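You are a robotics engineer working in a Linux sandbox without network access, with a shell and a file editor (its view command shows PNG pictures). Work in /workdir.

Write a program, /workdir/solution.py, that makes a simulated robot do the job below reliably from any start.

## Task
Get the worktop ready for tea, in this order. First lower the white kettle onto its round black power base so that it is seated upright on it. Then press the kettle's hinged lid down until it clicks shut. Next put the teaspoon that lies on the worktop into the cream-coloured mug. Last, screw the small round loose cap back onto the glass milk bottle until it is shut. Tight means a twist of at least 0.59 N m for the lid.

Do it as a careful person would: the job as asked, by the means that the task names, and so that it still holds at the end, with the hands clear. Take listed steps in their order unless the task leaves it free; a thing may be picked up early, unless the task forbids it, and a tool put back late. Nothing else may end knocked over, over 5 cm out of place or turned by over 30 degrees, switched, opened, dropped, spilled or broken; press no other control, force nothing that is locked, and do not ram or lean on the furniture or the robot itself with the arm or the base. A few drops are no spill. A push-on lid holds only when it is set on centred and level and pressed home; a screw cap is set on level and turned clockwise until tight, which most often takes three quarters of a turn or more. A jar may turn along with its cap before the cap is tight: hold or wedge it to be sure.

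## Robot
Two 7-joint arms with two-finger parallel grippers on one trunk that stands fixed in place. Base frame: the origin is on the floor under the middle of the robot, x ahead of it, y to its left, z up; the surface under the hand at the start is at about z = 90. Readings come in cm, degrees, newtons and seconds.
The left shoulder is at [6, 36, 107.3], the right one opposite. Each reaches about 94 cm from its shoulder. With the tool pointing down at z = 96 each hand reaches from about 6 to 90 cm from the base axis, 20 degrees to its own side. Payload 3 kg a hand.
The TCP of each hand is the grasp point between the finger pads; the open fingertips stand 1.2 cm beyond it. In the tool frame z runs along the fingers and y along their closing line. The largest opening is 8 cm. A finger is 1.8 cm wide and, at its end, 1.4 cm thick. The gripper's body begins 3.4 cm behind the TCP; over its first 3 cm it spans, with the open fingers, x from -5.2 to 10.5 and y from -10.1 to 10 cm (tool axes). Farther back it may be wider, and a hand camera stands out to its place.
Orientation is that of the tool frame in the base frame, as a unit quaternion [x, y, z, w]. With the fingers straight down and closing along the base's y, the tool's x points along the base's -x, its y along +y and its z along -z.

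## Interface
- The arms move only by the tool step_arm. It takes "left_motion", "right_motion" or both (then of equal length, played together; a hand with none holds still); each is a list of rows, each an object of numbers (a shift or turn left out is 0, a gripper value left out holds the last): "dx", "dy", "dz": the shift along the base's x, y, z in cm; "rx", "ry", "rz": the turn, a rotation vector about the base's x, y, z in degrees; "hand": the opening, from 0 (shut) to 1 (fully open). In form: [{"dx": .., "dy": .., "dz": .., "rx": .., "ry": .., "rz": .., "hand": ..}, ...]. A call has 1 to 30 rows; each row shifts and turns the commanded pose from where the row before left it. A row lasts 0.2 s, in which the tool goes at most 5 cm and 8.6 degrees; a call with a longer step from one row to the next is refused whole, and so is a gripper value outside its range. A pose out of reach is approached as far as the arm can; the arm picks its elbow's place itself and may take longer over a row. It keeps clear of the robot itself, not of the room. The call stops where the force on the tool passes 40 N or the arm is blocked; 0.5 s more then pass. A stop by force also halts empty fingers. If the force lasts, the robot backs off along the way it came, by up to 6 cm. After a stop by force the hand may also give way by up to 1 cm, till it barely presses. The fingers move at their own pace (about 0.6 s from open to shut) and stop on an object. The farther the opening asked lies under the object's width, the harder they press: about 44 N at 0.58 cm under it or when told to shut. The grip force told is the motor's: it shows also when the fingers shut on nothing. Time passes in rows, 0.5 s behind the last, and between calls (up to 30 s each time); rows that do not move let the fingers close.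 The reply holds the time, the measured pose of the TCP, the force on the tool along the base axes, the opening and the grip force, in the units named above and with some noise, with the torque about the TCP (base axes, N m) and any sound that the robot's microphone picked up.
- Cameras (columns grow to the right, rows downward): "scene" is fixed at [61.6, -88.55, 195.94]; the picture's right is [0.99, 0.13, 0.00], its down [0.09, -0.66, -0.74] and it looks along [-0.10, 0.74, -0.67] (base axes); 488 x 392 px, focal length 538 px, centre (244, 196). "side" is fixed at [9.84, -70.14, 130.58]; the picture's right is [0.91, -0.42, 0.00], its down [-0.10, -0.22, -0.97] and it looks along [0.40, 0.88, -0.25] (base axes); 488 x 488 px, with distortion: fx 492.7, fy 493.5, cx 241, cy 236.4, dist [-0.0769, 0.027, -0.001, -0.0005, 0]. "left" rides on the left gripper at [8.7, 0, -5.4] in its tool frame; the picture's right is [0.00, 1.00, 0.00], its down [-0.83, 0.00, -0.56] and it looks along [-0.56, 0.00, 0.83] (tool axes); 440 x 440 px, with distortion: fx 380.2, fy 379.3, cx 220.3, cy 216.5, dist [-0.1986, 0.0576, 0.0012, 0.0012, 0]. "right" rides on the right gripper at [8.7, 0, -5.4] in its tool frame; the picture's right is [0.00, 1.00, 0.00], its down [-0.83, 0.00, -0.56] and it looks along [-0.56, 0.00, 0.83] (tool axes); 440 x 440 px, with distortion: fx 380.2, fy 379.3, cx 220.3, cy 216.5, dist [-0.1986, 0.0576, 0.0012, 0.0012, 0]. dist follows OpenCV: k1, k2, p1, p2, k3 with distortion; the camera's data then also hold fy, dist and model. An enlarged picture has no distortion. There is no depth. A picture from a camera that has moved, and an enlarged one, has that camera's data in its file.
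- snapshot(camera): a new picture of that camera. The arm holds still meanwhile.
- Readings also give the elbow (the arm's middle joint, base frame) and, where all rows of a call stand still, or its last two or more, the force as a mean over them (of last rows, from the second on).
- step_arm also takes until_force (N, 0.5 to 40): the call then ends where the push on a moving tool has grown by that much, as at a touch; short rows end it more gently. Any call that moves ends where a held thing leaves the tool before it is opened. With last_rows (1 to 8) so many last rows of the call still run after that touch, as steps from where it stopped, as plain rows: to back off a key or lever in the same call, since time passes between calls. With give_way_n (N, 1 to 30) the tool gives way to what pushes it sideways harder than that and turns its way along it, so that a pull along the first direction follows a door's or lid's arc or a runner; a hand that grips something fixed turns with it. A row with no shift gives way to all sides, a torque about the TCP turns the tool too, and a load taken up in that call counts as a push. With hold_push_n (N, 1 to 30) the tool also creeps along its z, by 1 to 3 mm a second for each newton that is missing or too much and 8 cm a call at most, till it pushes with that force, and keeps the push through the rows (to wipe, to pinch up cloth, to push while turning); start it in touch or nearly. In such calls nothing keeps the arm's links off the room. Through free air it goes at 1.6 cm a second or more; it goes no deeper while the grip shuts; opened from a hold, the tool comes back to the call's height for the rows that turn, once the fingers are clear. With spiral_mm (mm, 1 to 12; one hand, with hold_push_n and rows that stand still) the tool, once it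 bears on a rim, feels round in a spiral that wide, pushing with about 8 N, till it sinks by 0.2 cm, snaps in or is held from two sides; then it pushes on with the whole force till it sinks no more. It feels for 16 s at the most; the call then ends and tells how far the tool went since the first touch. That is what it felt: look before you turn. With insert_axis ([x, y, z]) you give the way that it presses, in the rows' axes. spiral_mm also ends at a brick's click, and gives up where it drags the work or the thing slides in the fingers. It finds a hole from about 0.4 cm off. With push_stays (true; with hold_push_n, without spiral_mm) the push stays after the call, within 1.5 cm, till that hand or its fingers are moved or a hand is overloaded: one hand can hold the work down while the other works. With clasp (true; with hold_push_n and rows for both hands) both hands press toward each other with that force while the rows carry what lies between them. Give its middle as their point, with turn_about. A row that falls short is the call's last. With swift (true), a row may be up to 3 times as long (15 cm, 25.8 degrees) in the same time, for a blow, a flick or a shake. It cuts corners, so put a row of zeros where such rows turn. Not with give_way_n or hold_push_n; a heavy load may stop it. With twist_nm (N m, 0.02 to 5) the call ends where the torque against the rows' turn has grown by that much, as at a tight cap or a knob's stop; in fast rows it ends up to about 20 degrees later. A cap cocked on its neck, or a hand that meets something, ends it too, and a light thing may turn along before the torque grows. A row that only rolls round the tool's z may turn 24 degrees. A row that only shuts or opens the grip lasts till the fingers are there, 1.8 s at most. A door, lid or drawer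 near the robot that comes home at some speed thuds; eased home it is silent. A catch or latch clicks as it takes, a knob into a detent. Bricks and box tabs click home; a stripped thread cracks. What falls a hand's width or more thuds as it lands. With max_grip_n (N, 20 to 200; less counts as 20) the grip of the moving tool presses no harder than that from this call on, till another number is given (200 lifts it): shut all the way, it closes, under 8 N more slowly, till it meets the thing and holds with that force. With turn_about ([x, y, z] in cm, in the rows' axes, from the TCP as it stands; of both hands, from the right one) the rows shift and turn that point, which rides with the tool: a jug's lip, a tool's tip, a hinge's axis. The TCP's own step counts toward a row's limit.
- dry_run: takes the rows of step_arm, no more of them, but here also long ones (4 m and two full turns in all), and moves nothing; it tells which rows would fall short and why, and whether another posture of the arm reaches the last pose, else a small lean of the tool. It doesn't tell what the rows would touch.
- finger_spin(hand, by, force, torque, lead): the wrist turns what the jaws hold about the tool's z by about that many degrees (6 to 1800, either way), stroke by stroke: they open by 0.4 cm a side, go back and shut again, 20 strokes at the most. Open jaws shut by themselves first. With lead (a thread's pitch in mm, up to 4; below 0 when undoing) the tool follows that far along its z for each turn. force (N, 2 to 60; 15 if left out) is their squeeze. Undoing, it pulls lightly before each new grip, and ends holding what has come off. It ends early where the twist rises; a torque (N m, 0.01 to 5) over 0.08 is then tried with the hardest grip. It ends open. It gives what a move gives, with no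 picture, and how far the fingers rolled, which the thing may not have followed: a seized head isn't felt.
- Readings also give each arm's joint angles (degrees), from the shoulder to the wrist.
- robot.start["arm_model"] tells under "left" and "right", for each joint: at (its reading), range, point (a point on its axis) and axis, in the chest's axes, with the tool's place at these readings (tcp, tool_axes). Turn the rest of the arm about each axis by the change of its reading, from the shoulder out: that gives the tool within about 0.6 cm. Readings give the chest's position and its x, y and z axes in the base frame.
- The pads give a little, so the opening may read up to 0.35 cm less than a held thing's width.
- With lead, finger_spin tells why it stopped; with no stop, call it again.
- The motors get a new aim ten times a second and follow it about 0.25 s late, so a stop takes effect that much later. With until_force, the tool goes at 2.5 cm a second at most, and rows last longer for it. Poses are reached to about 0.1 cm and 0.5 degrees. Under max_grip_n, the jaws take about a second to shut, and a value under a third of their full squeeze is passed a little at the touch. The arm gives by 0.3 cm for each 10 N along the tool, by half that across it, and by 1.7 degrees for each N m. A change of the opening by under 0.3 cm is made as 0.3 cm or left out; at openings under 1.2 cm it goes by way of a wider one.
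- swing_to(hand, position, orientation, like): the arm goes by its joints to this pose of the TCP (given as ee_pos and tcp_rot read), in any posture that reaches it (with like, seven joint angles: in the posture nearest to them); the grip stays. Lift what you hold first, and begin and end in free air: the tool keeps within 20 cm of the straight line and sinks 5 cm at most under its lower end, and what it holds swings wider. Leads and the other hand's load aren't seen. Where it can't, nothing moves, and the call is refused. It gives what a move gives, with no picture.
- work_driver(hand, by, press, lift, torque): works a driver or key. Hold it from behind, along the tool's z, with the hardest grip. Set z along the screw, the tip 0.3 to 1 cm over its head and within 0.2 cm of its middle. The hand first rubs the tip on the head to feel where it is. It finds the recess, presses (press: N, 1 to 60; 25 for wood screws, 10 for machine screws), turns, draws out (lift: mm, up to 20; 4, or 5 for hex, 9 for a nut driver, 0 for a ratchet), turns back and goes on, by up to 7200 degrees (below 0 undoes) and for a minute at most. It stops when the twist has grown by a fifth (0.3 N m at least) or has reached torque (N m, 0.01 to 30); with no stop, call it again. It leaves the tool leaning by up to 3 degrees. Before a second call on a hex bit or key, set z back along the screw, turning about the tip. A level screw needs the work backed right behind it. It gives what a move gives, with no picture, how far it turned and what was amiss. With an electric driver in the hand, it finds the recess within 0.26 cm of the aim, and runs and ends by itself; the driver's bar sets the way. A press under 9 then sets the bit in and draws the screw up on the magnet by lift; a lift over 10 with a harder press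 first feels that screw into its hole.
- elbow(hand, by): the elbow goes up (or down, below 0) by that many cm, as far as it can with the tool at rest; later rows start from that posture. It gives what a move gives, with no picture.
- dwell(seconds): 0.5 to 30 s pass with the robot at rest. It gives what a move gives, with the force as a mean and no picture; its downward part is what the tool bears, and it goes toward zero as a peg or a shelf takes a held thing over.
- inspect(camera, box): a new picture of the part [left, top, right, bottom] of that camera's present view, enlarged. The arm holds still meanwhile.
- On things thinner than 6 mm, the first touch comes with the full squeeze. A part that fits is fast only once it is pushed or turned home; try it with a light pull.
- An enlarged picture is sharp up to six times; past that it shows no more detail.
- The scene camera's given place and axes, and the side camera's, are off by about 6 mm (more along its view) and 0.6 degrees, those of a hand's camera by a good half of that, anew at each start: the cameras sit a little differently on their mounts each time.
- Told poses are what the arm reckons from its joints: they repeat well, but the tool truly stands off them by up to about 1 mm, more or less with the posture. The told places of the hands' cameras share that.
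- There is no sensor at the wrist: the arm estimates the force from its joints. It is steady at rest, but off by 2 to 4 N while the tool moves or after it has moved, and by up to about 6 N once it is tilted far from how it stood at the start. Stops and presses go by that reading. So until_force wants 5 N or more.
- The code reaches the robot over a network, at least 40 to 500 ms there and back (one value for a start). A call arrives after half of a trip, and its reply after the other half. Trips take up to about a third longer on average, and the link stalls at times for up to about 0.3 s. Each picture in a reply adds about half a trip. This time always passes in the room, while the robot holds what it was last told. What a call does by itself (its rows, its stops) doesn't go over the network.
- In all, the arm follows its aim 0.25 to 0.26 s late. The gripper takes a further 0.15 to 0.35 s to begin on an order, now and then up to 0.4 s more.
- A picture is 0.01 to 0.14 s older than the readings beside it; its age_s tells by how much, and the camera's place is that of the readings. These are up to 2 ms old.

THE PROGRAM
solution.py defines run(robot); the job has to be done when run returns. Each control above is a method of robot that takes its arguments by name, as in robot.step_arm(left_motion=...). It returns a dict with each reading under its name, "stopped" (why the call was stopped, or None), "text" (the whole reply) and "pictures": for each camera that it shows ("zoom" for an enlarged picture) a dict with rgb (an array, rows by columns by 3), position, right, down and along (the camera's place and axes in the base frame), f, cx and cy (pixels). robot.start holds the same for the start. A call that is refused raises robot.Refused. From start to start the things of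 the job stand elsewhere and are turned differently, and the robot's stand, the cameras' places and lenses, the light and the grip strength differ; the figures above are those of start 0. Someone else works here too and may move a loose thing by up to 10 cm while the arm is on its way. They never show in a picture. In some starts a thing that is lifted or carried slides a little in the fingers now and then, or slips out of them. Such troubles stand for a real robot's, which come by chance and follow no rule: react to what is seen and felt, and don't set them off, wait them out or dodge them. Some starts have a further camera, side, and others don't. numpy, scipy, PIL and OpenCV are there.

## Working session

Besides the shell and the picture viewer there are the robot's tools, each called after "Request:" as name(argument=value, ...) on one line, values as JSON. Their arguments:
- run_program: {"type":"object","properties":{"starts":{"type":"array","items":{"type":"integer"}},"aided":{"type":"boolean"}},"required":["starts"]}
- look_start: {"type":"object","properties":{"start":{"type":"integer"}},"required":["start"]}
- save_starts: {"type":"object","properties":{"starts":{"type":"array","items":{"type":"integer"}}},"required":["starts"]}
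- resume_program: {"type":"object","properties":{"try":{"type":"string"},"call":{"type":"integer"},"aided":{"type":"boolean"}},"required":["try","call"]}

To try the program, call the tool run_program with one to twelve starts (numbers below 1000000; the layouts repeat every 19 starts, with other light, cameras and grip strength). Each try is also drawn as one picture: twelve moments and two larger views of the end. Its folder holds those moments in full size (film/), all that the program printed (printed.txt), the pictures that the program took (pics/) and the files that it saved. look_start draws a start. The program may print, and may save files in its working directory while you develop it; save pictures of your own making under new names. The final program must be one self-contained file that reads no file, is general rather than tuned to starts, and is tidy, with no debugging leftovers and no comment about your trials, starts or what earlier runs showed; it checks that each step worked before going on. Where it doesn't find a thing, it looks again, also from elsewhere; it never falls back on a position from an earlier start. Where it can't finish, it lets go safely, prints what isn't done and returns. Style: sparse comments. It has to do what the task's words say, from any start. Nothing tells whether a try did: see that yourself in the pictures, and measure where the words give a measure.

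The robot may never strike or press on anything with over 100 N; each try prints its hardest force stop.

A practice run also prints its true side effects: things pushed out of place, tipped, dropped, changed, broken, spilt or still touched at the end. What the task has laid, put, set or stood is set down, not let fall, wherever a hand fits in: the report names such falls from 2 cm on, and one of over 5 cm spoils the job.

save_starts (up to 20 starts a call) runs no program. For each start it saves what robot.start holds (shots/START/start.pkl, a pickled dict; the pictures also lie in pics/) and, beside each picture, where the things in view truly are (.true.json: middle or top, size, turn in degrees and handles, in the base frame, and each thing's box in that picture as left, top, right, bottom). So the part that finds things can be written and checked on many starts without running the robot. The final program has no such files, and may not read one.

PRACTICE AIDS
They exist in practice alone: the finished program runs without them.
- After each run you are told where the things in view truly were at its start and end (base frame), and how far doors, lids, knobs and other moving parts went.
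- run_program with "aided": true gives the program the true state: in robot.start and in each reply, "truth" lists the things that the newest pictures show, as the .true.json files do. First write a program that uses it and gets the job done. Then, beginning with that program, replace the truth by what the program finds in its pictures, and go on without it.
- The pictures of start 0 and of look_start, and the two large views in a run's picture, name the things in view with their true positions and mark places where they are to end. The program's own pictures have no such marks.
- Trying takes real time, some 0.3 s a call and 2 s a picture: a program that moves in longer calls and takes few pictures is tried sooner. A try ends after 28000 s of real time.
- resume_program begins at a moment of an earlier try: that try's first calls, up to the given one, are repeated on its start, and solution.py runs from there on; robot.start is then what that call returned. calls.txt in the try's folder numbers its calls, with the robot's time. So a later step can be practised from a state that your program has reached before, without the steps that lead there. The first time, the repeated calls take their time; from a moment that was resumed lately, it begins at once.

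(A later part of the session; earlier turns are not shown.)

```bash
cd /workdir && sed -n 560,1070p solution.py
```

```text
def sample(image, pixels):
    """Bilinear values of an image at pixels (..., 2)."""
    flat = pixels.reshape(-1, 2).astype(np.float32)
    padded = np.resize(flat, (len(flat) // 512 + 1, 512, 2))
    values = cv2.remap(image, padded, None, cv2.INTER_LINEAR, borderMode=cv2.BORDER_REPLICATE)
    return values.reshape((-1,) + image.shape[2:])[:len(flat)].reshape(pixels.shape[:-1] + image.shape[2:])


def blur(image, sigma):
    return cv2.GaussianBlur(image, (0, 0), sigma)


def tensor(tones, sigma):
    """Squared gradients (xx, xy, yy) of an image without its soft shading, summed over the colours."""
    smooth = blur(tones[..., :3], sigma) - blur(tones[..., :3], 3 * sigma)
    gx, gy = (cv2.Scharr(smooth, cv2.CV_32F, *order, scale=sigma / 32) for order in ((1, 0), (0, 1)))
    return np.stack([(gx * gx).sum(-1), (gx * gy).sum(-1), (gy * gy).sum(-1)], -1)


def lattice(*steps, count=2):
    """Offsets on a regular grid; a step of zero leaves that axis out."""
    return np.array(list(itertools.product(*(np.arange(-count, count + 1) * s if s else [0.0] for s in steps))))


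class Picture:
    """A picture with its camera's pose; its tones are log brightness, redness, blueness and roughness."""

    def __init__(self, data, pose):
        self.pose, self.eye = pose, place(pose)
        self.focal = np.array([data["f"], data.get("fy", data["f"])])
        self.centre = np.array([data["cx"], data["cy"]])
        self.lens = data.get("dist", [0.0] * 5)
        red, green, blue = np.log(np.moveaxis(data["rgb"], -1, 0).astype(np.float32) + 12)
        tones = np.stack([(red + 2 * green + blue) / 4, red - green, blue - (red + green) / 2], -1)
        energy = tensor(tones, 1.0)[..., ::2].sum(-1)
        self.tones = np.dstack([tones, blur(energy / (energy + 0.016 ** 2), 1.0)])
        self.usable = np.pad(np.ones(np.array(red.shape) - 6, np.float32), 3)
        self.tensors = {}

    def pixels(self, points):
        local = (points - self.eye) @ self.pose[:3, :3]
        depth = np.maximum(local[..., 2], 0.01)
        x, y = local[..., 0] / depth, local[..., 1] / depth
        k1, k2, p1, p2, k3 = self.lens
        r2 = np.minimum(x * x + y * y, 1.5)
        gain = 1 + r2 * (k1 + r2 * (k2 + r2 * k3))
        bent = np.stack([x * gain + 2 * p1 * x * y + p2 * (r2 + 2 * x * x),
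                         y * gain + 2 * p2 * x * y + p1 * (r2 + 2 * y * y)], -1)
        return np.clip(bent * self.focal + self.centre, -999, 1999)

    def scale(self, point):
        """Pixels to a centimetre at a point."""
        return self.focal[0] / norm(point - self.eye)

    def blank(self, corners):
        cv2.fillConvexPoly(self.usable, cv2.convexHull(self.pixels(corners).astype(np.int32)), 0)

    def colours(self, points):
        """Tones at points, and which of the points are in view."""
        pixels = self.pixels(points)
        return sample(self.tones, pixels), sample(self.usable, pixels)

    def edges(self, points, tangents, width):
        """Squared gradient across and along curves at their points, and which points are in view."""
        sigma = min((0.9, 1.4, 2.2, 3.5, 5.5), key=lambda s: abs(s - width))
        if sigma not in self.tensors:
            self.tensors[sigma] = tensor(self.tones, sigma)
        pixels = self.pixels(points)
        u, v = np.moveaxis(unit(self.pixels(points + 0.05 * tangents) - pixels), -1, 0)
        xx, xy, yy = np.moveaxis(sample(self.tensors[sigma], pixels), -1, 0)
        along = np.maximum(xx * u * u + 2 * xy * u * v + yy * v * v, 0)
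        return np.maximum(xx + yy - along, 0), along, sample(self.usable, pixels)

    def strength(self, poses, points, tangents, width):
        """How strong the edges are under curves set at each of the poses; made to be climbed."""
        across, _, seen = self.edges(apply(poses, points), tangents @ np.swapaxes(poses[..., :3, :3], -1, -2), width)
        return (np.log1p(across / 0.012 ** 2) * seen).sum(-1), seen.sum(-1)


def camera_pose(data):
    axes = np.array([data["right"], data["down"], data["along"]]).T
    return frame(data["position"], Rotation.from_matrix(axes).as_matrix())


def true_mount(data, mount, opening):
    """Where a hand's camera really sits on the tool, from the finger pads in its picture."""
    ends = PAD_EDGES + [0, opening / 2, 0]
    ends = np.concatenate([ends, ends * [1, -1, 1]])
    lines = [polyline(pair, 0.12)[1:-1] for pair in ends]
    points = np.vstack(lines)
    tangents = np.vstack([np.tile(unit(b - a), (len(line), 1)) for (a, b), line in zip(ends, lines)])
    for step, count in ((0.13, 6), (0.06, 2), (0.03, 2), (0.012, 2)):
        offsets = lattice(step, step, 1.7 * step, 5 * step * (count == 2), count=count)
        trials = mount @ upright(offsets[:, :3], offsets[:, 3])
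        total, seen = Picture(data, mount).strength(mount @ inv(trials), points, tangents, 25 * step + 0.6)
        mount = trials[np.argmax(total / (seen + 10))]
    return mount


class Chart:
    """Level sections through the room as the pictures show them, on a grid around a pose."""

    def __init__(self, pictures, pose, extents, density):
        self.pictures, self.pose, self.density = pictures, pose, density
        self.x, self.y = np.meshgrid(*(np.arange(-extent, extent, 1 / density) for extent in extents))
        self.sections = {}

    def section(self, height):
        """Edge directions (cosine and sine of twice the normal's angle) summed over the pictures, and their count."""
        if height not in self.sections:
            points, total = apply(self.pose, xyz(self.x, self.y, height)), 0
            for picture in self.pictures:
                tones, seen = picture.colours(points)
                xx, xy, yy = np.moveaxis(tensor(tones, 1.0), -1, 0)
                energy = xx + yy + 0.015 ** 2
                total = total + np.array([xx - yy, 2 * xy, energy]) / energy * cv2.erode(seen, np.ones((5, 5)))
            self.sections[height] = total
        return self.sections[height]


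# ---------------------------------------------------------------- what the things look like

ALL, NEAR, FAR = (0, 1), (1, 0), (-1, 0)


def arc(radius, z, facing=ALL, start=0, stop=360):
    """Rows (point, tangent, normal) of a level ring; it shows where the normal faces the eye."""
    radial = heading(np.arange(start, stop, np.clip(25 / radius, 5, 10)))
    return np.c_[radius * radial + z * UP, np.cross(UP, radial), facing[0] * radial + facing[1] * UP]


def stroke(corners, step=0.5):
    points = polyline(corners, step)
    return np.c_[points, unit(np.gradient(points, axis=0)), np.zeros_like(points)]


def disc(radius, z, centre=(0, 0)):
    return np.vstack([[*centre, z] + r * radius * heading(np.arange(0, 360, step)) for r, step in ((0.5, 60), (1, 30))])


class Outline:
    """Fixed curves, and the contours of round walls (radius, z) and of tubes (x, y, z, radius)."""

    def __init__(self, curves, walls=(), tubes=()):
        self.curves = np.vstack(curves)
        self.walls = [stroke([(r, 0, z) for r, z in wall], 0.6) for wall in walls]
        self.tubes = [polyline(tube, 0.6) for tube in tubes]

    def trace(self, eye):
        """Points and tangents of the edges that an eye at this place sees."""
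        points, tangents, normals = np.split(self.curves, 3, 1)
        shown = ((eye - points) * normals).sum(-1) >= 0
        parts = [(points[shown], tangents[shown])]
        for wall, side in itertools.product(self.walls, (-1, 1)):
            radius, z, slope = wall[:, 0], wall[:, 2], wall[:, 3] / wall[:, 5]
            cosine = (radius + slope * (eye[2] - z)) / norm(eye[:2])
            radial = heading(bearing(eye) + side * np.degrees(np.arccos(cosine.clip(-1, 1))))
            shown = np.abs(cosine) < 0.95
            parts.append((level(radius[:, None] * radial, z)[shown], unit(slope[:, None] * radial + UP)[shown]))
        for tube, side in itertools.product(self.tubes, (-1, 1)):
            along, sight = unit(np.gradient(tube[:, :3], axis=0)), unit(tube[:, :3] - eye)
            across = np.cross(along, sight)
            shown = norm(across) > 0.45
            parts.append(((tube[:, :3] + side * tube[:, 3:] * unit(across))[shown], along[shown]))
        return [np.vstack(column) for column in zip(*parts)]


# A mark says how the tones at some points differ from the worktop's: their weighted sum should lie
# nearer to the second of its levels than to the first.
Mark = namedtuple("Mark", "points weights levels")
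DARK, BLUE, RED, YELLOW, ROUGH = (-1, 0, 0, 0), (0, -0.5, 1, 0), (0, 1, 0, 0), (0, -1.2, -1.5, 0), (0, 0, 0, 1)
BUSY, PLAIN = (ROUGH, (0.1, 0.5)), (ROUGH, (0.6, 0.2))

# A kind of thing, in a frame at the middle of its foot. Its keys are level curves to search for.
Kind = namedtuple("Kind", "solid outline keys marks turns")


def lid_frame(angle):
    """The kettle lid's frame, at the middle of its underside, when it stands open by the angle."""
    return frame(HINGE, turn(LEFT, angle)) @ frame(-level(HINGE))


def kettle_kind(lid_angle):
    handle = [(7.0, 17.85), (9.5, 18.1), (11.55, 17.3), (12.35, 15.7), (12.55, 7.6), (11.2, 4.8), (8.4, 3.9)]
    handle = [(x, 0, z, 1.15) for x, z in handle]
    lid, is_open = lid_frame(lid_angle), lid_angle > 45
    plate = apply(lid, np.vstack([disc(5.0, 0.3), disc(2.0, 0.5), [KNOB - 0.8 * UP]]))
    switch = [(*(r * heading(-60))[:2], 2.3, 1.5) for r in (9.3, 11.3)]
    solid = Solid(cylinders=[(0, 0, 7.9, 0, 6), (0, 0, 7.4, 6, 12), (0, 0, 6.8, 12, 19.7)],
                  balls=[*polyline(handle, 1.6), *[(*point, 1.3) for point in plate], *switch, (-6.8, 0, 18.6, 1.3)])
    brim = arc(5.85, 0.1, (0, 0), 20, 340)
    curves = [np.c_[apply(lid, brim[:, :3]), brim[:, 3:6] @ lid[:3, :3].T, brim[:, 6:]],
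              arc(7.87, 1.9, (1, 0.09)), arc(6.0, 19.17, NEAR)]
    curves += [arc(5.85, 19.5, ALL, 25, 140), arc(5.85, 19.5, ALL, 220, 335)] * is_open
    marks = [Mark(part, DARK, (0.25, 0.8)) for part in (polyline(handle, 1.0)[1:-1, :3], apply(lid, disc(4.5, 0.3)))]
    outline = Outline(curves, [[(7.75, 2), (7.15, 8), (6.05, 18.5)]], [handle])
    return Kind(solid, outline, [arc(5.85, 19.5 if is_open else 20.0)], marks, True)


def mug_kind(with_spoon):
    handle = [(x, 0, z, 0.65) for x, z in ((4.3, 7.8), (5.7, 7.9), (6.8, 6.9), (7.0, 4.6), (4.3, 2.1))]
    spoon_room = [(*point, 0.45) for r, z in ((4.5, 11), (5.2, 13.5)) for point in arc(r, z)[::4, :3]]
    solid = Solid(cylinders=[(0, 0, 4.0, 0, 9.6)],
                  balls=[*polyline(handle, 1.2) + [0, 0, 0, 0.3], *spoon_room * with_spoon])
    outline = Outline([arc(3.9, 9.4), arc(3.55, 9.4), arc(3.8, 0.2, NEAR)], [[(3.9, 0.8), (3.9, 9)]], [handle])
    marks = [Mark(disc(3.0, 8.5), YELLOW, (0.04, 0.12)), Mark(polyline(handle, 0.5)[2:-3, :3], YELLOW, (0, 0.06))]
    return Kind(solid, outline, [arc(3.7, 9.5)], marks, True)


def bottle_kind(capped):
    solid = Solid(cylinders=[(0, 0, 3.6, 0, 10), (0, 0, 3.0, 10, 14), (0, 0, 2.3, 14, 19.2)])
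    top = [arc(2.1, 19.15), arc(1.6, 19.05), arc(2.15, 18.0, NEAR)] if capped else [arc(1.8, 18.7), arc(1.9, 17.25)]
    wall = [(3.6, 0.8), (3.62, 8.3), (3.25, 10.5), (2.62, 13), (1.9, 16.5)]
    marks = [Mark(disc(1.8, 11), (0.2, -0.5, 1, 0), (-0.02, 0.04)), Mark(arc(1.9, 18.3)[:, :3], *BUSY)]
    return Kind(solid, Outline([*top, arc(2.6, 13), arc(3.5, 0.15, NEAR)], [wall]), [arc(1.9, 18.2)], marks, False)


def cap_kind():
    marks = [Mark(disc(1.9, 1.1), BLUE, (0, 0.08)), Mark(disc(1.9, 1.1), *BUSY), Mark(arc(3.8, 0)[:, :3], *PLAIN)]
    outline = Outline([arc(2.1, 1.1), arc(1.6, 1.05), arc(2.17, 0.02, NEAR)])
    return Kind(Solid(cylinders=[(0, 0, 2.2, 0, 1.2)]), outline, [arc(2.15, 0.8)], marks, False)


def spoon_kind():
    half = np.array([(-6.95, 0.15, 0.15), (-6.3, 0.42, 0.25), (-3, 0.3, 0.65), (0, 0.2, 1.05), (1.9, 0.15, 1.2)])
    handle = np.vstack([stroke(half * [1, side, 1], 0.45) for side in (-1, 1)])
    normals, radii = heading(np.arange(5, 360, 10)), np.array([2.15, 1.45, 0])
    bowl = np.c_[[4.8, 0, 0.9] + radii * unit(radii * normals), np.cross(UP, normals), 0 * normals]
    solid = Solid(balls=[(x, 0, 0.7, 0.7) for x in range(-6, 3)] + [(4.5, 0, 0.7, 1.5), (6, 0, 0.7, 1.1)])
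    flanks = [[(-8.5, 0, 0), (-7, 1.8 * s, 0), (1, 1.8 * s, 0), (4.5, 3 * s, 0), (8.5, 0, 0)] for s in (-1, 1)]
    marks = [Mark(disc(1.1, 0.7, (4.8, 0)), *BUSY), Mark(handle[:, :3] * [1, 0, 1], *BUSY),
             Mark(np.vstack([polyline(flank, 1.0) for flank in flanks]), *PLAIN)]
    return Kind(solid, Outline([handle, bowl]), [handle, bowl], marks, True)


def slab_kind(x, y, radius, height, blueness):
    """A thing with a rounded oblong top, whose corners have their centres at x and y."""
    corners = np.array([(x, y, height), (-x, y, height), (-x, -y, height), (x, -y, height)])
    rim = np.vstack([corner + radius * heading(np.linspace(0, 90, 6) + 90 * k) for k, corner in enumerate(corners)])
    rim = stroke(np.vstack([rim, rim[:1]]), 1.0)
    solid = Solid([[(-x - a, x + a), (-y - b, y + b), (0, height + 0.3)] for a, b in ((radius, 0), (0, radius))],
                  [(*corner[:2], radius, 0, height + 0.3) for corner in corners])
    return Kind(solid, Outline([rim]), [rim], [Mark(rim[::3, :3] * [0.92, 0.92, 1], BLUE, blueness)], False)


HINGE, KNOB = np.array([6.2, 0, 19.9]), np.array([-1.3, 0, 2.7])
SPOON_GRIP, SPOON_TIP = np.array([-3.6, 0, 0.58]), np.array([7.0, 0, 1.0])
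SPOON_BOWL = np.vstack([stroke([(x, side * y, z) for x, y, z in (
    (1.6, 0.17, 1.2), (2.3, 0.3, 1.12), (2.75, 0.62, 1.0), (3.4, 1.15, 0.9), (4.4, 1.45, 0.85), (5.5, 1.35, 0.9),
    (6.5, 0.85, 1.0), (6.95, 0.15, 1.0))], 0.15) for side in (-1, 1)])
SPOON_KEEL = stroke([(x, 0, z) for x, z in (
    (1.6, 1.12), (2.1, 1.0), (2.45, 0.65), (2.9, 0.33), (3.6, 0.08), (4.6, 0), (5.7, 0.15), (6.95, 0.95))], 0.06)
KINDS = {
    "basin": slab_kind(8.5, 10.2, 8.0, 14.2, (0.25, 0.75)),
    "scale": slab_kind(8.9, 6.3, 2.2, 1.7, (0.03, 0.09)),
    "timer": Kind(Solid(cylinders=[(0, 0, 3.3, 0, 6.2)]), Outline([arc(3.1, 5.3)]), [arc(3.1, 5.3)],
                  [Mark(disc(2.2, 5.9), RED, (0.25, 0.75))], False),
    "kettle": kettle_kind(82),
    "base": Kind(Solid(cylinders=[(0, 0, 9.1, 0, 2.4)]), Outline([arc(8.95, 2.25), arc(7.9, 1.65), arc(9, 0.1, NEAR)]),
                 [arc(9.0, 1.8)], [Mark(disc(7.0, 1.7), DARK, (0.3, 0.9))], False),
    "mug": mug_kind(False),
    "bottle": bottle_kind(False),
    "cap": cap_kind(),
    "spoon": spoon_kind(),
}

# The room's frame lies on the worktop in the corner, with x toward the back wall and y toward the left one.
DEPTH = 72.6
FURNITURE = Solid([
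    [(0, 50), (-300, 50), (-90, 200)], [(-300, 50), (0, 50), (-90, 200)],           # walls
    [(-33, 0), (-170, -55), (52, 200)], [(-29, 0), (-170, -55), (50, 200)],         # cupboard and its light
    [(-38, 0), (-170, -86), (56, 200)], [(-21, 0), (-62, 0), (58, 200)],            # its handles, shelf
    [(-10, 0), (-62, 0), (41, 200)], [(-3.5, 0), (-38.5, -34.5), (12, 21)],         # brackets, plug
    [(-22, 0), (-80, -46), (0, 17)], [(-52, 0), (-170, -110), (0, 16)]])            # crockery, draining rack
WORKTOP = Solid([[(-DEPTH - 1, 0), (-300, 0), (-90, 0.5)], [(-300, 0), (-300, 0), (-90, -8)]])
BRINK = Solid([[(-300, -DEPTH), (-300, 0), (-90, 200)]])
OVER_BASIN = Solid([[(-16, 16), (-18, 18), (0, 200)]])
ROOM_EDGES = Outline([stroke(ends, 2.0) for ends in (
    [(-DEPTH, -105, 0), (-DEPTH, 0, 0), (-1, 0, 0)], [(-0.5, -50, 0), (-0.5, 0, 0)], [(0, -50, 0.9), (0, 0, 0.9)],
    [(0, 0, 1), (0, 0, 35)])])


# ---------------------------------------------------------------- finding things

STAY = 0.04


def agreements(picture, poses, points, tangents, width):
    """How well the picture's edges run along curves set at the poses, point by point, and which points are in view."""
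    across, along, seen = picture.edges(apply(poses, points), tangents @ np.swapaxes(poses[..., :3, :3], -1, -2), width)
    return ((across - 3 * along) / (across + 3 * along + 0.012 ** 2)).clip(-0.3), seen


def alignment(picture, poses, points, tangents, width):
    agreement, seen = agreements(picture, poses, points, tangents, width)
    return (agreement * seen).sum(-1), seen.sum(-1)


def in_sight(points, eye, placed, depth=0.5):
    """Which points are not hidden from the eye by the solids."""
    steps = np.minimum(np.r_[1:10:1.0, 10:45:1.8][:, None, None], norm(eye - points)[:, None])
    return distance_to(placed, points + steps * unit(eye - points)).min(0) > -depth


def traced(picture, outline, pose, placed):
    points, tangents = outline.trace(apply(inv(pose), picture.eye))
    shown = in_sight(apply(pose, points), picture.eye, placed) if placed else slice(None)
    return points[shown], tangents[shown]


def settle(pictures, outline, pose, placed, reach, arm=0.0):
    """Slides an outline over its level until it fits; with a lever arm it may turn as well."""
    first = pose
    for step in reach / 2.0 ** np.arange(1, 6):
        offsets = lattice(step, step, arm and np.degrees(step / arm))
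        trials, score = pose @ upright(level(offsets), offsets[:, 2]), np.full(len(offsets), 1e-3)
        for picture in pictures:
            total, seen = picture.strength(trials, *traced(picture, outline, pose, placed),
                                           step * picture.scale(place(pose)))
            score += total / (seen + 5) * seen.mean()
        strayed = np.hypot(norm(place(trials) - place(first)), arm * np.radians(norm(turn_between(first, trials))))
        pose = trials[np.argmax(np.log(score) - STAY * (strayed / reach) ** 2)]
    return pose


def find_room(pictures):
    """The room's frame, from the worktop's front edge, the dark strip at its back and the left wall's foot."""
    angles, backs = np.meshgrid(np.arange(-70, 70.1, 1.0), np.arange(80, 150, 0.7))
    poses = upright(TOP * UP, angles.ravel()) @ frame(xyz(backs.ravel(), 0, 0))
    y = np.arange(-50, 50, 3.0)
    score = 0
    for picture in pictures:
        score += 0.6 * alignment(picture, poses, xyz(-DEPTH - 0.3, y, 0), np.tile(LEFT, (len(y), 1)), 2.2)[0]
        (top, a), (strip, _), (wall, b) = (picture.colours(apply(poses, xyz(x, y, z)))
                                           for x, z in ((-2.5, 0), (-0.3, 0.4), (0, 2.8)))
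        score += 3 * (np.clip((np.minimum(top, wall) - strip)[..., 0] / 0.5 - 0.6, 0, 1) * a * b).sum(-1)
    poses = poses[np.argmax(score)] @ frame(xyz(0, np.arange(45, 110, 0.4), 0))
    corner = stroke([(-DEPTH, 0, 0), (0, 0, 0), (0, 0, 40)], 2.0)
    score = sum(alignment(picture, poses, corner[:, :3], corner[:, 3:6], 1.4)[0] for picture in pictures)
    return poses[np.argmax(score)]


def worktop_tone(picture, room):
    tones, seen = picture.colours(apply(room, lattice(3, 5, 0, count=11) + [-37, -56, 0]))
    tones = tones[seen > 0.9] if (seen > 0.9).sum() > 5 else picture.tones[::9, ::9].reshape(-1, 4)
    return np.median(tones[tones[:, 0] >= np.percentile(tones[:, 0], 30)], 0) * [1, 1, 1, 0]


def marked(pictures, marks, poses, room):
    """How well the pictures show all the marks at each of the poses, up to 1."""
    grounds, result = [worktop_tone(picture, room) for picture in pictures], 1.0
    for points, weights, (bad, good) in marks:
        total, count = 0, 0
        for picture, ground in zip(pictures, grounds):
            tones, seen = picture.colours(apply(poses, points))
            shown = np.clip(((tones - ground) @ weights - bad) / (good - bad), 0, 1)
            total, count = total + (shown * seen).sum(-1), count + seen.sum(-1)
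        result = result * np.minimum(1, 0.15 + (total + 0.5) / (count + 1))
    return result


def response(chart, key, yaw):
    """How well the chart's edges follow a key curve that is turned by yaw, for each of its places."""
    half = int(norm(key[:, :2]).max() * chart.density) + 3
    cells = np.round(key[:, :3] @ turn(UP, yaw).T * chart.density).astype(int) + half
    kernel = np.zeros((2 * half + 1, 2 * half + 1, 3), np.float32)
    np.add.at(kernel, (cells[:, 1], cells[:, 0]), level(-heading(2 * (bearing(key[:, 3:6]) + yaw)), 1) / len(cells))
    cosine, sine, views = (cv2.filter2D(image, -1, blur(kernel[..., k], 0.8), borderType=cv2.BORDER_CONSTANT)
                           for k, image in enumerate(chart.section(float(key[:, 2].mean().round(1)))))
    return (cosine + sine) / (views + 0.6)


def candidates(chart, kind):
    """Poses at which all the kind's keys fit the chart better than nearby, and how well."""
    best, best_yaw = np.full(chart.x.shape, -1.0), np.zeros(chart.x.shape)
    for yaw in np.arange(0, 360, 4 if len(kind.keys) > 1 else 360):
        score = np.min([response(chart, key, yaw) for key in kind.keys], 0)
        best_yaw[score > best] = yaw
        best = np.maximum(best, score)
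    cells = np.nonzero((best == ndimage.maximum_filter(best, 7)) & (best > 0.03))
    return chart.pose @ upright(xyz(chart.x[cells], chart.y[cells], 0), best_yaw[cells]), best[cells]


def likeness(pictures, kind, pose, others):
    """How well the edges in the pictures follow the kind's outline at the pose, up to 1."""
    total, count = 0, 0
    for picture in pictures:
        edges = traced(picture, kind.outline, pose, others + [(pose, kind.solid)])
        agreement, seen = alignment(picture, pose, *edges, 0.08 * picture.scale(apply(pose, kind.keys[0][0, :3])))
        total, count = total + agreement, count + seen
    return total / (count + 12)


def best_turn(pictures, kind, pose, room):
    poses = pose @ upright((0, 0, 0), np.arange(0, 360, 8.0))
    pictures = [picture for picture in pictures if picture.colours(apply(pose, kind.keys[0][:, :3]))[1].any()]
    score = 60.0 * len(pictures) * marked(pictures, kind.marks, poses, room) + np.zeros(len(poses))
    for picture, (k, trial) in itertools.product(pictures, enumerate(poses)):
        edges = traced(picture, kind.outline, trial, [(trial, kind.solid)])
        total, seen = alignment(picture, trial, *edges, 0.3 * picture.scale(place(pose)))
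        score[k] += total - 0.25 * seen
    return poses[np.argmax(score)]


def fit(pictures, kind, pose, others):
    """The better of a wide and a narrow search, as strong edges nearby may draw the wide one off."""
    placed = others + [(pose, kind.solid)]
    return max((settle(pictures, kind.outline, pose, placed, reach, 7.0 * kind.turns) for reach in (0.8, 0.35)),
               key=lambda settled: likeness(pictures, kind, settled, others))


def find(chart, kind, room, others, known):
    """The likeliest pose of a kind of thing on the worktop and how sure it is; a known pose is favoured."""
    def rated(guess, favour=1.0):
        pose = fit(pictures, kind, guess, others)
        return pose, favour * likeness(pictures, kind, pose, others) * marked(pictures, kind.marks, pose, room)

    pictures, (poses, scores) = chart.pictures, candidates(chart, kind)
    spots = place(inv(room) @ poses)
    free = (spots[:, 0] > -DEPTH) & (distance_to([(room, FURNITURE), *others], place(poses) + 0.8 * UP) > 0)
    poses, scores, found = poses[free], scores[free], [(None, 0.0) if known is None else rated(known, 1.2)]
    if not len(poses):
        return found[0]
    free_turn = kind.turns and len(kind.keys) == 1
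    trials = poses[:, None] @ upright((0, 0, 0), np.arange(0, 360, 15 if free_turn else 360))
    scores = scores * marked(pictures, kind.marks, trials, room).max(1)
    for k in np.argsort(-scores)[:4]:
        if scores[k] > 0.5 * scores.max():
            found.append(rated(best_turn(pictures, kind, poses[k], room) if free_turn else poses[k]))
    return max(found, key=lambda pair: pair[1])


def cord_over(picture, base, room):
    """Points at which the white cord shows against the kettle's dark base."""
    grid = lattice(0.2, 0.2, 0, count=45).reshape(91, 91, 3)
    points = apply(base, grid + 2.5 * UP)
    tones, seen = picture.colours(points)
    glare = 2 * tones[..., 0] - ndimage.grey_opening(tones[..., 0], 9) - worktop_tone(picture, room)[0]
    return points[(glare * seen > 1.15) & (norm(grid) < 8.2)][::4]


class Imprint:
    """The edges that a gripped thing shows to the hand's camera, by which it is followed if it slips."""
    PLAY = np.array([0.5, 0.2, 0.08, 1.5, 3, 5])

    def __init__(self, picture, kind, pose):
        points, self.tangents = traced(picture, kind.outline, pose, [(pose, kind.solid)])
        offsets = np.linspace(-0.45, 0.45, 61)[:, None]
        trials = points + offsets[..., None] * unit(np.cross(self.tangents, points - apply(inv(pose), picture.eye)))
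        across, along, seen = picture.edges(apply(pose, trials), self.tangents @ pose[:3, :3].T, 1.4)
        merit = (across - 3 * along) * seen * np.exp(-10 * offsets ** 2)
        clear = merit.max(0) > 0.012 ** 2
        self.points, self.tangents = trials[merit.argmax(0), np.arange(len(points))][clear], self.tangents[clear]
        self.first = {width: self.contrast(picture, pose, width) for width in (5.5, 3.5, 2.2, 1.4)}

    def contrast(self, picture, poses, width):
        tangents = self.tangents @ np.swapaxes(poses[..., :3, :3], -1, -2)
        across, _, seen = picture.edges(apply(poses, self.points), tangents, width)
        return np.log1p(across / 0.012 ** 2) * seen

    def follow(self, picture, pose, pivot):
        """The pose to which the thing has shifted and swivelled about the pivot, and how sure that is, up to 1."""
        def rate(moves, width):
            poses = pose @ frame(pivot + moves[:, :3], spin(moves[:, 3:])) @ frame(-pivot)
            shares = np.minimum(self.contrast(picture, poses, width), self.first[width]).sum(-1)
            shares /= self.first[width].sum() + 1
            return poses, shares, np.argsort(0.03 * norm(moves / self.PLAY) - shares)

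        found = [np.zeros(6)]
        for spread, widths in ((0.3, (2.2, 1.4)), (1.0, (3.5, 2.2, 1.4)), (1.5, (5.5, 3.5, 2.2, 1.4))):
            moves = RNG.normal(0, self.PLAY, (400, 6)) * draw(0, spread, (400, 1))
            for width in np.repeat(widths, 3):
                best = moves[rate(moves, width)[2][:20]]
                moves = RNG.multivariate_normal(best.mean(0), 2.5 * np.cov(best.T), len(moves))
            found.append(best[0])
        poses, shares, order = rate(np.array(found), 1.4)
        return poses[order[0]], shares[order[0]]


def spoon_in_hand(picture, tool, held, rolled):
    """The tool's pose in the frame of a spoon that may have swivelled and slid in the pads, and how sure that is."""
    pitches, slides = (grid.ravel() for grid in np.meshgrid(np.arange(-10, 90, 2.0), np.arange(-2, 4.5, 0.2)))
    helds, scores = frame(xyz(-slides, 0, 0)) @ held @ frame(axes=turn(LEFT, pitches)), []
    curves = np.vstack([SPOON_BOWL] + [SPOON_KEEL] * rolled)
    for roll in (-90, 90) if rolled else (0,):
        lying = frame(SPOON_GRIP, turn(AHEAD, roll) @ turn(LEFT, 7 * rolled)) @ frame(-SPOON_GRIP)
        total, seen = alignment(picture, tool @ inv(helds) @ lying, curves[:, :3], curves[:, 3:6], 1.4)
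        scores.append(total / (seen + 12))
    scores = np.max(scores, 0)
    return helds[np.argmax(scores - 0.01 * np.minimum(np.abs(pitches / 5) + np.abs(slides / 0.5), 4))], scores.max()


def cap_streaks(picture, cap):
    """How streaky a gripped cap looks where its top is smooth and its inner wall is not."""
    far = heading(bearing(apply(inv(cap), picture.eye)) + np.arange(130, 231, 3.0))
    tones = picture.colours(apply(cap, 2.0 * far + xyz(0, 0, [[0.2], [0.4], [0.6], [0.8]])))[0]
    return np.abs(np.diff(tones[..., 0], 2)).mean()


def spoon_in_mug(picture, mug):
    """How much the mug's light rim is darkened at some spot, as by a spoon that leans across it."""
    rings = lattice(0.15, 0.15, 0, count=3)[:, None] + 3.72 * heading(np.arange(0, 360, 2.0)) + 9.5 * UP
    rim = max(picture.colours(apply(mug, rings))[0][..., 0], key=np.mean)
    return (ndimage.grey_closing(rim, 15, mode="wrap") - rim).max()


# ---------------------------------------------------------------- going about in the kitchen

POST = (-13, 0, 7, 0, 165)
UNSEEN = Solid([[(-DEPTH - 6, 0), (-300, 0), (0, 33)]])
```

```bash
cd /workdir && sed -n 1070,1480p solution.py
```

```text
UNSEEN = Solid([[(-DEPTH - 6, 0), (-300, 0), (0, 33)]])
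SURVEY = [(-56, -18, 0), (-18, -20, 0), (-58, -50, 0), (-36, -58, 0), (-58, -80, 0)]
LOOK_LEFT = (0, 0, 0, 0, 0, 0, 75)
SURE = 0.25


def varied(plans, count):
    """The best plans whose postures differ from each other."""
    chosen = []
    for plan in plans:
        if len(chosen) < count and all(norm(plan.posture - other.posture) > 30 for other in chosen):
            chosen.append(plan)
    return chosen


class Kitchen:
    """What is known of the room and its things, and how the arms move and look about in it."""

    def __init__(self, rig):
        self.rig, self.kinds = rig, dict(KINDS)
        self.at, self.sights, self.waited, self.stowed = {}, {}, {}, set()
        pictures = [rig.snapshot(hand) for hand in HANDS]
        with suppress(Trouble):
            rig.travel("left", [rig.joints("left"), rig.joints("left") + LOOK_LEFT])
        pictures.append(rig.snapshot("left"))
        self.room = settle(pictures, ROOM_EDGES, find_room(pictures), [], 2.4, 60)

    def note(self, name, pose, pictures=()):
        """Notes where a thing is, and the close pictures that show it there."""
        self.at[name], self.sights[name] = pose, list(pictures)

    def placed(self, *without):
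        return [(pose, self.kinds[name].solid) for name, pose in self.at.items() if name not in without]

    def fixed(self, *without):
        return [(self.room, FURNITURE)] + self.placed(*without)

    def inset(self, poses):
        """How far the poses are from the worktop's front edge."""
        return place(inv(self.room) @ poses)[..., 0] + DEPTH

    def task(self, name):
        return Task(self.kinds[name].solid, self.at[name])

    def space(self, hand, *without, opening=None, posture=None, beside=None, extra=()):
        """Room for a hand, some things left out; by default for the arms and fingers as they stand."""
        rig, other = self.rig, partner(hand)
        beside = rig.joints(other) if beside is None else beside
        centres, radii = rig.arms[other].balls(beside[None], np.vstack([HAND_BALLS, finger_balls(8)]))
        robot = Solid(cylinders=[POST], balls=np.c_[centres[0], radii + 0.5])
        return Space(rig.arms[hand], rig.joints(hand) if posture is None else posture,
                     [*self.fixed(*without), (np.eye(4), robot), *extra], (self.room, WORKTOP),
                     rig.opening(hand) if opening is None else opening)

    def hands_for(self, point):
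        return sorted(HANDS, key=lambda hand: norm(self.rig.arms[hand].shoulder - point))

    def reach(self, hand, plans, space=None):
        """Takes the arm to the posture of the first plan to which there is a way; gives that plan."""
        space = space or self.space(hand)
        for margin, plan in itertools.product((2.5, 1.5, 0.8), varied(plans, 5)):
            space.posture = self.rig.joints(hand)
            route = space.route(plan.posture, margin)
            if route and self.rig.travel(hand, route):
                self.waited[hand] = place(self.rig.pose(hand))[2]
                return plan
        raise Trouble(f"there is no free way for the {hand} arm")

    def park(self, *hands):
        for hand in hands:
            postures = REST + np.outer([40, 25, 10, 0], np.eye(7)[0]) * (1 if hand == "left" else -1)
            best = postures[np.argmax(np.minimum(self.space(hand).clearance(postures), 5))]
            if np.abs(self.rig.joints(hand) - best).max() > 8:
                self.reach(hand, [Plan(0, best, 0)])

    def view(self, point, distance, extra=(), n=1000):
        """A picture of a point by the nearer hand, from a free place that is as high over it as may be."""
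        hand = self.hands_for(point)[0]
        space = self.space(hand, extra=extra)
        pitch, stretch = draw(40, 85, n), draw(0.9, 1.5, n)
        axes = turn(UP, draw(0, 360, n)) @ turn(LEFT, 90 + pitch) @ turn(UP, draw(0, 360, n))
        eyes = backed(frame(point, axes), distance * stretch)
        sight = point + np.linspace(0.3, 1, 14)[:, None, None] * (place(eyes) - point)
        merit = (0.4 * np.minimum(distance_to(space.obstacles[:len(self.at) + 2], sight).min(0), 8)
                 + 0.06 * np.minimum(pitch, 72) - 4 * np.maximum(stretch, 1.1))
        tools = eyes @ inv(self.rig.mounts[hand])
        self.reach(hand, space.sift(tools[:, None], merit=merit, tries=n, need=2.5, thrift=0.02), space)
        return self.rig.snapshot(hand)

    def survey(self):
        """Looks over the worktop from high up, and again for what is missing: from lower down if that is flat."""
        pictures, missing = [], [name for name in KINDS if name not in self.stowed]
        if self.at:
            self.park(*HANDS)
        for spread in (0, 5, 9):
            low = spread and set(missing) <= {"spoon", "cap"}
            if low:
                pictures.clear()
            for point in apply(self.room, SURVEY + level(RNG.normal(0, spread, (len(SURVEY), 3)))):
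                with suppress(Trouble):
                    pictures.append(self.view(point, 32) if low else self.view(point, 52, [(self.room, UNSEEN)]))
            if not pictures:
                raise Trouble("the worktop cannot be seen")
            if not low:
                self.room = settle(pictures, ROOM_EDGES, self.room, [], 1.6, 60)
            chart = Chart(pictures, self.room @ frame((-37, -58, 0)), (42, 62), 4)
            for name in list(missing):
                pose, score = find(chart, self.kinds[name], self.room, self.placed(*missing), self.at.get(name))
                if score > SURE:
                    self.note(name, pose)
                    missing.remove(name)
            if not missing:
                break
        self.park(*HANDS)

    def look_at(self, name, distance):
        if name not in self.at:
            raise Trouble(f"the {name} is not to be found")
        spot, height = place(self.at[name]), self.kinds[name].keys[0][:, 2].mean()
        self.park(self.hands_for(spot + 0.5 * height * UP)[1])
        return self.view(spot + 0.5 * height * UP, distance + 0.8 * height)

    def locate(self, name):
        """Finds a thing anew from close by."""
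        pictures = []
        for distance in (24, 32, 40):
            with suppress(Trouble):
                pictures.append(self.look_at(name, distance))
                chart = Chart(pictures, frame(place(self.at[name])), (20, 20), 5)
                pose, score = find(chart, self.kinds[name], self.room, self.placed(name), self.at[name])
                if score > SURE:
                    return self.note(name, pose, pictures)
        raise Trouble(f"the {name} is not to be found")

    def confirm(self, name, picture):
        """Checks in a new picture that a thing still stands in its place, and measures it once more."""
        kind, others = self.kinds[name], self.placed(name)
        for pictures in (self.sights[name] + [picture], [picture]):
            pose = fit(pictures, kind, self.at[name], others)
            if likeness([picture], kind, pose, others) > SURE:
                self.note(name, pose, pictures)
                return pose
        raise Trouble(f"the {name} is no longer where it was")


# ---------------------------------------------------------------- picking up and carrying

# Tool poses in the thing's frame, the opening to come with, the range of widths that mean a hold,
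# and whether the hand's camera has the thing in full view.
Grasp = namedtuple("Grasp", "poses opening widths watched", defaults=[False])
Carry = namedtuple("Carry", "grasp track posture score")
LIFTS, ASKEW = (1.3, 3.7, 7.8, 11.0), 0.9
WEIGHTS = {"kettle": 10.8, "bottle": 4.0}


def by_handle(n):
    """Over and under the straight top of the handle, short of the bend that would make the kettle nod."""
    skew = RNG.choice([-1, 1], n) * draw(52, 75, n)
    bar = frame(xyz(9.6 - 0.9 / np.sin(np.radians(np.abs(skew))), 0, 17.98), turn(LEFT, -1))
    poses = bar @ backed(tool_pose((0, 0, 0), 180 + skew, 90, RNG.choice([-90, 90], n)), 0.3)
    return Grasp(poses, 4.6, (1.9, 3.1), True)


def by_rim(n):
    side = RNG.choice([-1, 1], n)
    poses = tool_pose(xyz(0, 6.05 * side, 17.9), 0, draw(-5, 30, n), RNG.choice([0, 180], n))
    return Grasp(frame(place(poses), turn(AHEAD, 5 * side) @ poses[:, :3, :3]), 4.0, (0.1, 1.0))


def by_neck(n):
    return Grasp(tool_pose((0, 0, 16), draw(0, 360, n), draw(35, 75, n), RNG.choice([0, 180], n)), 7.0, (3.2, 4.9))


def either_way(swing):
    """Turns of nearly a half circle may go the other way round."""
    swing = wrap(swing)
    return swing - 360 * np.sign(swing) * (np.abs(swing) > draw(110, 250, len(swing)))


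def rebased(track, start):
    """The track, bent a little so that it begins at the pose start."""
    part = np.r_[1, np.linspace(1, 0, len(track) - 3), 0, 0]
    return upright(place(track) + np.outer(part, place(start) - place(track[0])),
                   yaw_of(track) + part * wrap(yaw_of(start) - yaw_of(track[0])))


class Load:
    """A standing thing that a hand has just gripped. If its kind is given, the hand's camera keeps watch on it."""

    def __init__(self, rig, hand, name, pose, kind=None):
        self.rig, self.hand, self.name, self.width = rig, hand, name, rig.opening(hand)
        self.imprint = kind and Imprint(rig.snapshot(hand), kind, pose)
        self.held = self.first = inv(pose) @ rig.pose(hand)

    def pose(self):
        return self.rig.pose(self.hand) @ inv(self.held)

    def upright_at(self, height):
        return upright(level(place(self.pose()), height), yaw_of(self.pose()))

    def is_fast(self):
        """Allows for what the thing has slipped in the fingers; tells whether that is little."""
        if self.imprint:
            pose, share = self.imprint.follow(self.rig.snapshot(self.hand), self.pose(), place(self.held))
            if share < 0.55:
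                return False
            if norm(place(pose) - place(self.pose())) > 0.4:
                self.held = inv(pose) @ self.rig.pose(self.hand)
        slid, swivelled = norm(place(self.held) - place(self.first)), norm(turn_between(self.first, self.held))
        return abs(self.rig.opening(self.hand) - self.width) < 0.14 and slid < 1.0 and swivelled < 8

    def take(self, poses):
        """Takes the thing through the poses and to the last one, even if it slips; tells whether it is still fast."""
        self.rig.move(self.hand, poses @ self.held, 1.5, 5.0, ease=2)
        fast = self.is_fast()
        if norm(place(self.pose()) - place(poses[-1])) > 0.4:
            self.rig.move(self.hand, poses[-1] @ self.held, 0.5, 2.0)
        return fast


class Porter(Kitchen):
    """Takes hold of things, and carries the upright ones low over the worktop."""

    def __init__(self, rig):
        super().__init__(rig)
        self.origins = {}

    def room_around(self, name, poses):
        """The gap that a thing at each of the poses would have to all else."""
        shell, others = self.kinds[name].solid.shell, self.fixed(name)
        return in_parts(lambda part: (distance_to(others, apply(part, shell[:, :3])) - shell[:, 3]).min(-1),
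                        500, poses.reshape(-1, 4, 4)).reshape(poses.shape[:-2])

    def tracks(self, name, start, goal, swing, entry=0.0):
        """Ways for a thing: up, over on a curve while it turns by swing, down at the entry's offset, to the goal."""
        n, part = len(swing), np.linspace(0, 1, 12)
        a, b, c = (np.broadcast_to(point, (n, 3))[:, None] for point in (place(start), goal + entry, goal))
        arch = 4 * part * (1 - part)
        bow = arch * (RNG.normal(0, 0.18, (n, 1)) + RNG.normal(0, 0.15, (n, 1)) * (1 - 2 * part))
        way = level(a + part[:, None] * (b - a) + bow[..., None] * np.cross(UP, b - a), TOP)
        lead = RNG.normal(0, 15 + 0.15 * np.abs(swing)) * self.kinds[name].turns
        yaws = yaw_of(start)[..., None] + swing[:, None] * part + lead[:, None] * arch
        shell = self.kinds[name].solid.shell
        foot = shell[shell[:, 2] < 3]
        points, lifts = apply(upright(way, yaws), foot[:, :3]), np.full(yaws.shape, LIFTS[0])
        need = np.minimum(0.9, self.room_around(name, start) - 0.1)[..., None]
        for tried, higher in zip([0, *LIFTS[1:]], LIFTS[1:]):
            gaps = distance_to(self.placed(name), points + tried * UP) - foot[:, 3]
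            lifts[ndimage.binary_dilation(gaps.min(-1) < need, [[1, 1, 1]])] = higher
        way[..., 2] += np.maximum(lifts, RNG.choice(LIFTS, (n, 1), p=[0.55, 0.15, 0.15, 0.15]))
        return upright(np.concatenate([a, way, b, c], 1), np.pad(yaws, ((0, 0), (1, 2)), "edge"))

    def carries(self, hand, name, grasp, track, merit=0.0):
        """Ranks the ways of carrying a thing, one for each pair of a grasp pose and a track."""
        held = track @ grasp.poses[:, None]
        paths = np.concatenate([chain(backed(held[:, 0], 9), (held[:, 0], 3))[:, :-1], held,
                                blend(held[:, -1], backed(held[:, -1], 8), 3)], 1)
        poses, solid = np.pad(track, ((0, 0), (3, 3), (0, 0), (0, 0)), "edge"), self.kinds[name].solid
        space = self.space(hand, name, opening=grasp.opening)
        index = space.passable(paths, Task(solid, poses))[:1500]
        gap = self.room_around(name, track[index, 1:-2])
        inset = self.inset(track[index])
        fine = ((gap.min(1) > np.minimum(0.8, gap[:, [0, -1]].min(1).clip(0.1) - 0.3))
                & (inset.min(1) > np.minimum(5, inset[:, [0, -1]].min(1) - 0.5)))
        index, gap = index[fine], gap[fine]
        merit = (np.broadcast_to(merit, len(track))[index] + 0.3 * np.minimum(gap, 3).mean(1)
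                 + np.minimum(gap.min(1), 1.5) - 2.0 * (place(track)[index, 1:-2, 2].mean(1) - TOP))
        return [Carry(grasp._replace(poses=grasp.poses[index[k]]), track[index[k]], posture, score)
                for k, posture, score in space.sift(paths[index], Task(solid, poses[index]), merit, tries=1500)]

    def has_hold(self, hand, grasp):
        return grasp.widths[0] <= self.rig.opening(hand) <= grasp.widths[1]

    def check_hold(self, hand, name, grasp):
        if not self.has_hold(hand, grasp):
            raise Trouble(f"the {hand} hand does not hold the {name}")

    def set_down(self, hand, name, tool):
        """Lowers the hand at the tool pose until it bears; tells how far above that pose this was."""
        self.rig.glide(hand, lifted(tool, -1.0), 0.2, until_force=max(5.0, WEIGHTS.get(name, 0) + 2.5))
        return place(self.rig.pose(hand))[2] - place(tool)[2]

    def touch_down(self, hand, name, tool):
        """Leaves the open fingers' tips just over what a flat thing lies on."""
        self.set_down(hand, name, tool)
        self.rig.move(hand, lifted(self.rig.pose(hand), 0.12))

    def stand(self, load, pose):
        """Sets a load down; one that hangs askew is left to right itself between loosened fingers."""
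        rig, hand, tool = self.rig, load.hand, pose @ load.held
        if self.set_down(hand, load.name, tool) > ASKEW:
            rig.grip(hand, rig.opening(hand) + 0.8)
            rig.glide(hand, tool, 0.2, until_force=12)
        else:
            rig.glide(hand, lifted(rig.pose(hand), np.clip(place(tool)[2] - place(rig.pose(hand))[2], -0.5, -0.1)), 0.1)

    @contextmanager
    def gripping(self, hand, name, grasp):
        """Closes in on a standing thing, looking as it goes, and grips it; in the end lets go and backs away."""
        rig, waiting, depth = self.rig, self.rig.pose(hand), None
        try:
            for distances in ([6, 4], [2, 0]):
                tool = self.confirm(name, rig.snapshot(hand)) @ grasp.poses
                rig.move(hand, np.array([backed(tool, distance) for distance in distances]), until_force=8)
            depth = 8
            if place(tool)[2] < TOP + 3:
                self.touch_down(hand, name, tool)
            rig.grip(hand, 0)
            self.check_hold(hand, name, grasp)
            yield
        finally:
            rig.grip(hand, grasp.opening)
            rig.glide(hand, backed(rig.pose(hand), depth) if depth else waiting, 1.5, ease=3)

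    def carry(self, hand, name, plans, land=None):
        """Carries a thing in short legs; if it slips or is held up, it is stood on the last free spot of its way."""
        if not plans:
            raise Trouble(f"there is no way to carry the {name}")
        self.rig.grip(hand, plans[0].grasp.opening)
        grasp, track, *_ = self.reach(hand, plans)
        with self.gripping(hand, name, grasp):
            track = rebased(track, self.at[name])
            self.origins.setdefault(name, track[0])
            load = Load(self.rig, hand, name, track[0], self.kinds[name] if grasp.watched else None)
            way, retreat = np.concatenate([track[1:2], resample(track[1:-2], 1.8, 8)]), [track[1], track[0]]
            try:
                for leg in np.split(way, range(1, len(way), 3)):
                    fast, end = load.take(leg), leg[-1]
                    retreat = [end, lifted(end, -LIFTS[0])] if place(end)[2] < TOP + 1.4 else [end, *retreat]
                    if not fast:
                        raise Trouble(f"the {name} slid in the fingers")
                if land:
                    land(load, *track[-2:])
                else:
                    self.stand(load, track[-1])
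                self.note(name, load.upright_at(place(track[-1])[2]))
            except Trouble:
                with suppress(Trouble):
                    for pose in retreat[:-1]:
                        self.check_hold(hand, name, grasp)
                        load.take(pose[None])
                self.note(name, load.upright_at(place(retreat[-1])[2]))
                if self.has_hold(hand, grasp):
                    self.stand(load, self.at[name])
                raise

    def open_spots(self, name, n=2000):
        """Poses not far from a flat thing's own, at which it would lie free."""
        poses = self.at[name] @ upright(level(RNG.normal(0, 12, (n, 3))), RNG.normal(0, 80, n))
        return poses[(self.room_around(name, poses) > 4) & (self.inset(poses) > 10)]

    def shift(self, name, grasp, merit, goals, n=2000):
        """Carries a hemmed-in flat thing to one of the goals, by any of the grasp's poses that has room."""
        start, tools = self.at[name], self.at[name] @ grasp.poses
        for hand in self.hands_for(place(start)):
            space = self.space(hand, name, opening=grasp.opening)
            picks = space.sift(chain(backed(tools, 9), (tools, 3)), self.task(name), merit)
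            index = [pick.index for pick in picks if self.inset(tools[pick.index]) > 1]
            if index and len(goals):
                index, ends = np.resize(index, n), goals[RNG.integers(len(goals), size=n)]
                track = self.tracks(name, start, place(ends), wrap(yaw_of(ends) - yaw_of(start)))
                plans = self.carries(hand, name, grasp._replace(poses=grasp.poses[index]), track, merit[index])
                if plans:
                    self.carry(hand, name, plans)
                    return self.locate(name)
        raise Trouble(f"there is no way to take the {name}")

    def rise(self, hand):
        """Takes the hand straight up to the height at which it last waited; tells whether it got there."""
        tool = self.rig.pose(hand)
        return not self.rig.glide(hand, lifted(tool, max(0.1, self.waited[hand] - place(tool)[2])), 1.0, until_force=8)

    def bring(self, hand, name, held, plans):
        """Takes a small thing to a plan's posture, not over the basin or off the worktop; gives that plan."""
        if not self.rise(hand):
            raise Trouble(f"the {name} does not come free")
        shell = self.kinds[name].solid.shell
        pits = [(self.room, BRINK)] + [(pose, OVER_BASIN) for other, pose in self.at.items() if other == "basin"]
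        return self.reach(hand, plans, self.space(hand).laden(np.c_[apply(inv(held), shell[:, :3]), shell[:, 3]], pits))

    @contextmanager
    def holding(self, hand, name, grasp, plans):
        """Grips a small flat thing and gives the tool's pose in its frame; after trouble it is laid down again."""
        rig = self.rig
        rig.grip(hand, grasp.opening)
        plan = self.reach(hand, plans)
        pose, held = self.confirm(name, rig.snapshot(hand)), grasp.poses[plan.index]
        tool = pose @ held
        try:
            rig.move(hand, np.array([lifted(tool, 7), lifted(tool, 0.8)]), until_force=8)
            self.touch_down(hand, name, tool)
            rig.grip(hand, 0)
            self.check_hold(hand, name, grasp)
            del self.at[name]
            yield inv(pose) @ rig.pose(hand)
        except Trouble:
            if self.has_hold(hand, grasp):
                with suppress(Trouble):
                    self.bring(hand, name, held, [plan])
                    self.note(name, pose)
                here = rig.pose(hand)
                rig.glide(hand, lifted(here, place(tool)[2] - 0.5 - place(here)[2]), 0.3, until_force=5)
            rig.grip(hand, grasp.opening)
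            self.rise(hand)
            raise


# ---------------------------------------------------------------- the job

SEAT, CAP_REST, CAP_HOLD, TIGHT = 1.7, 18.4, 1.35, 0.59
SPOON_OPENING, SPOON_WIDTHS = 3.0, (0.08, 1.4)
```

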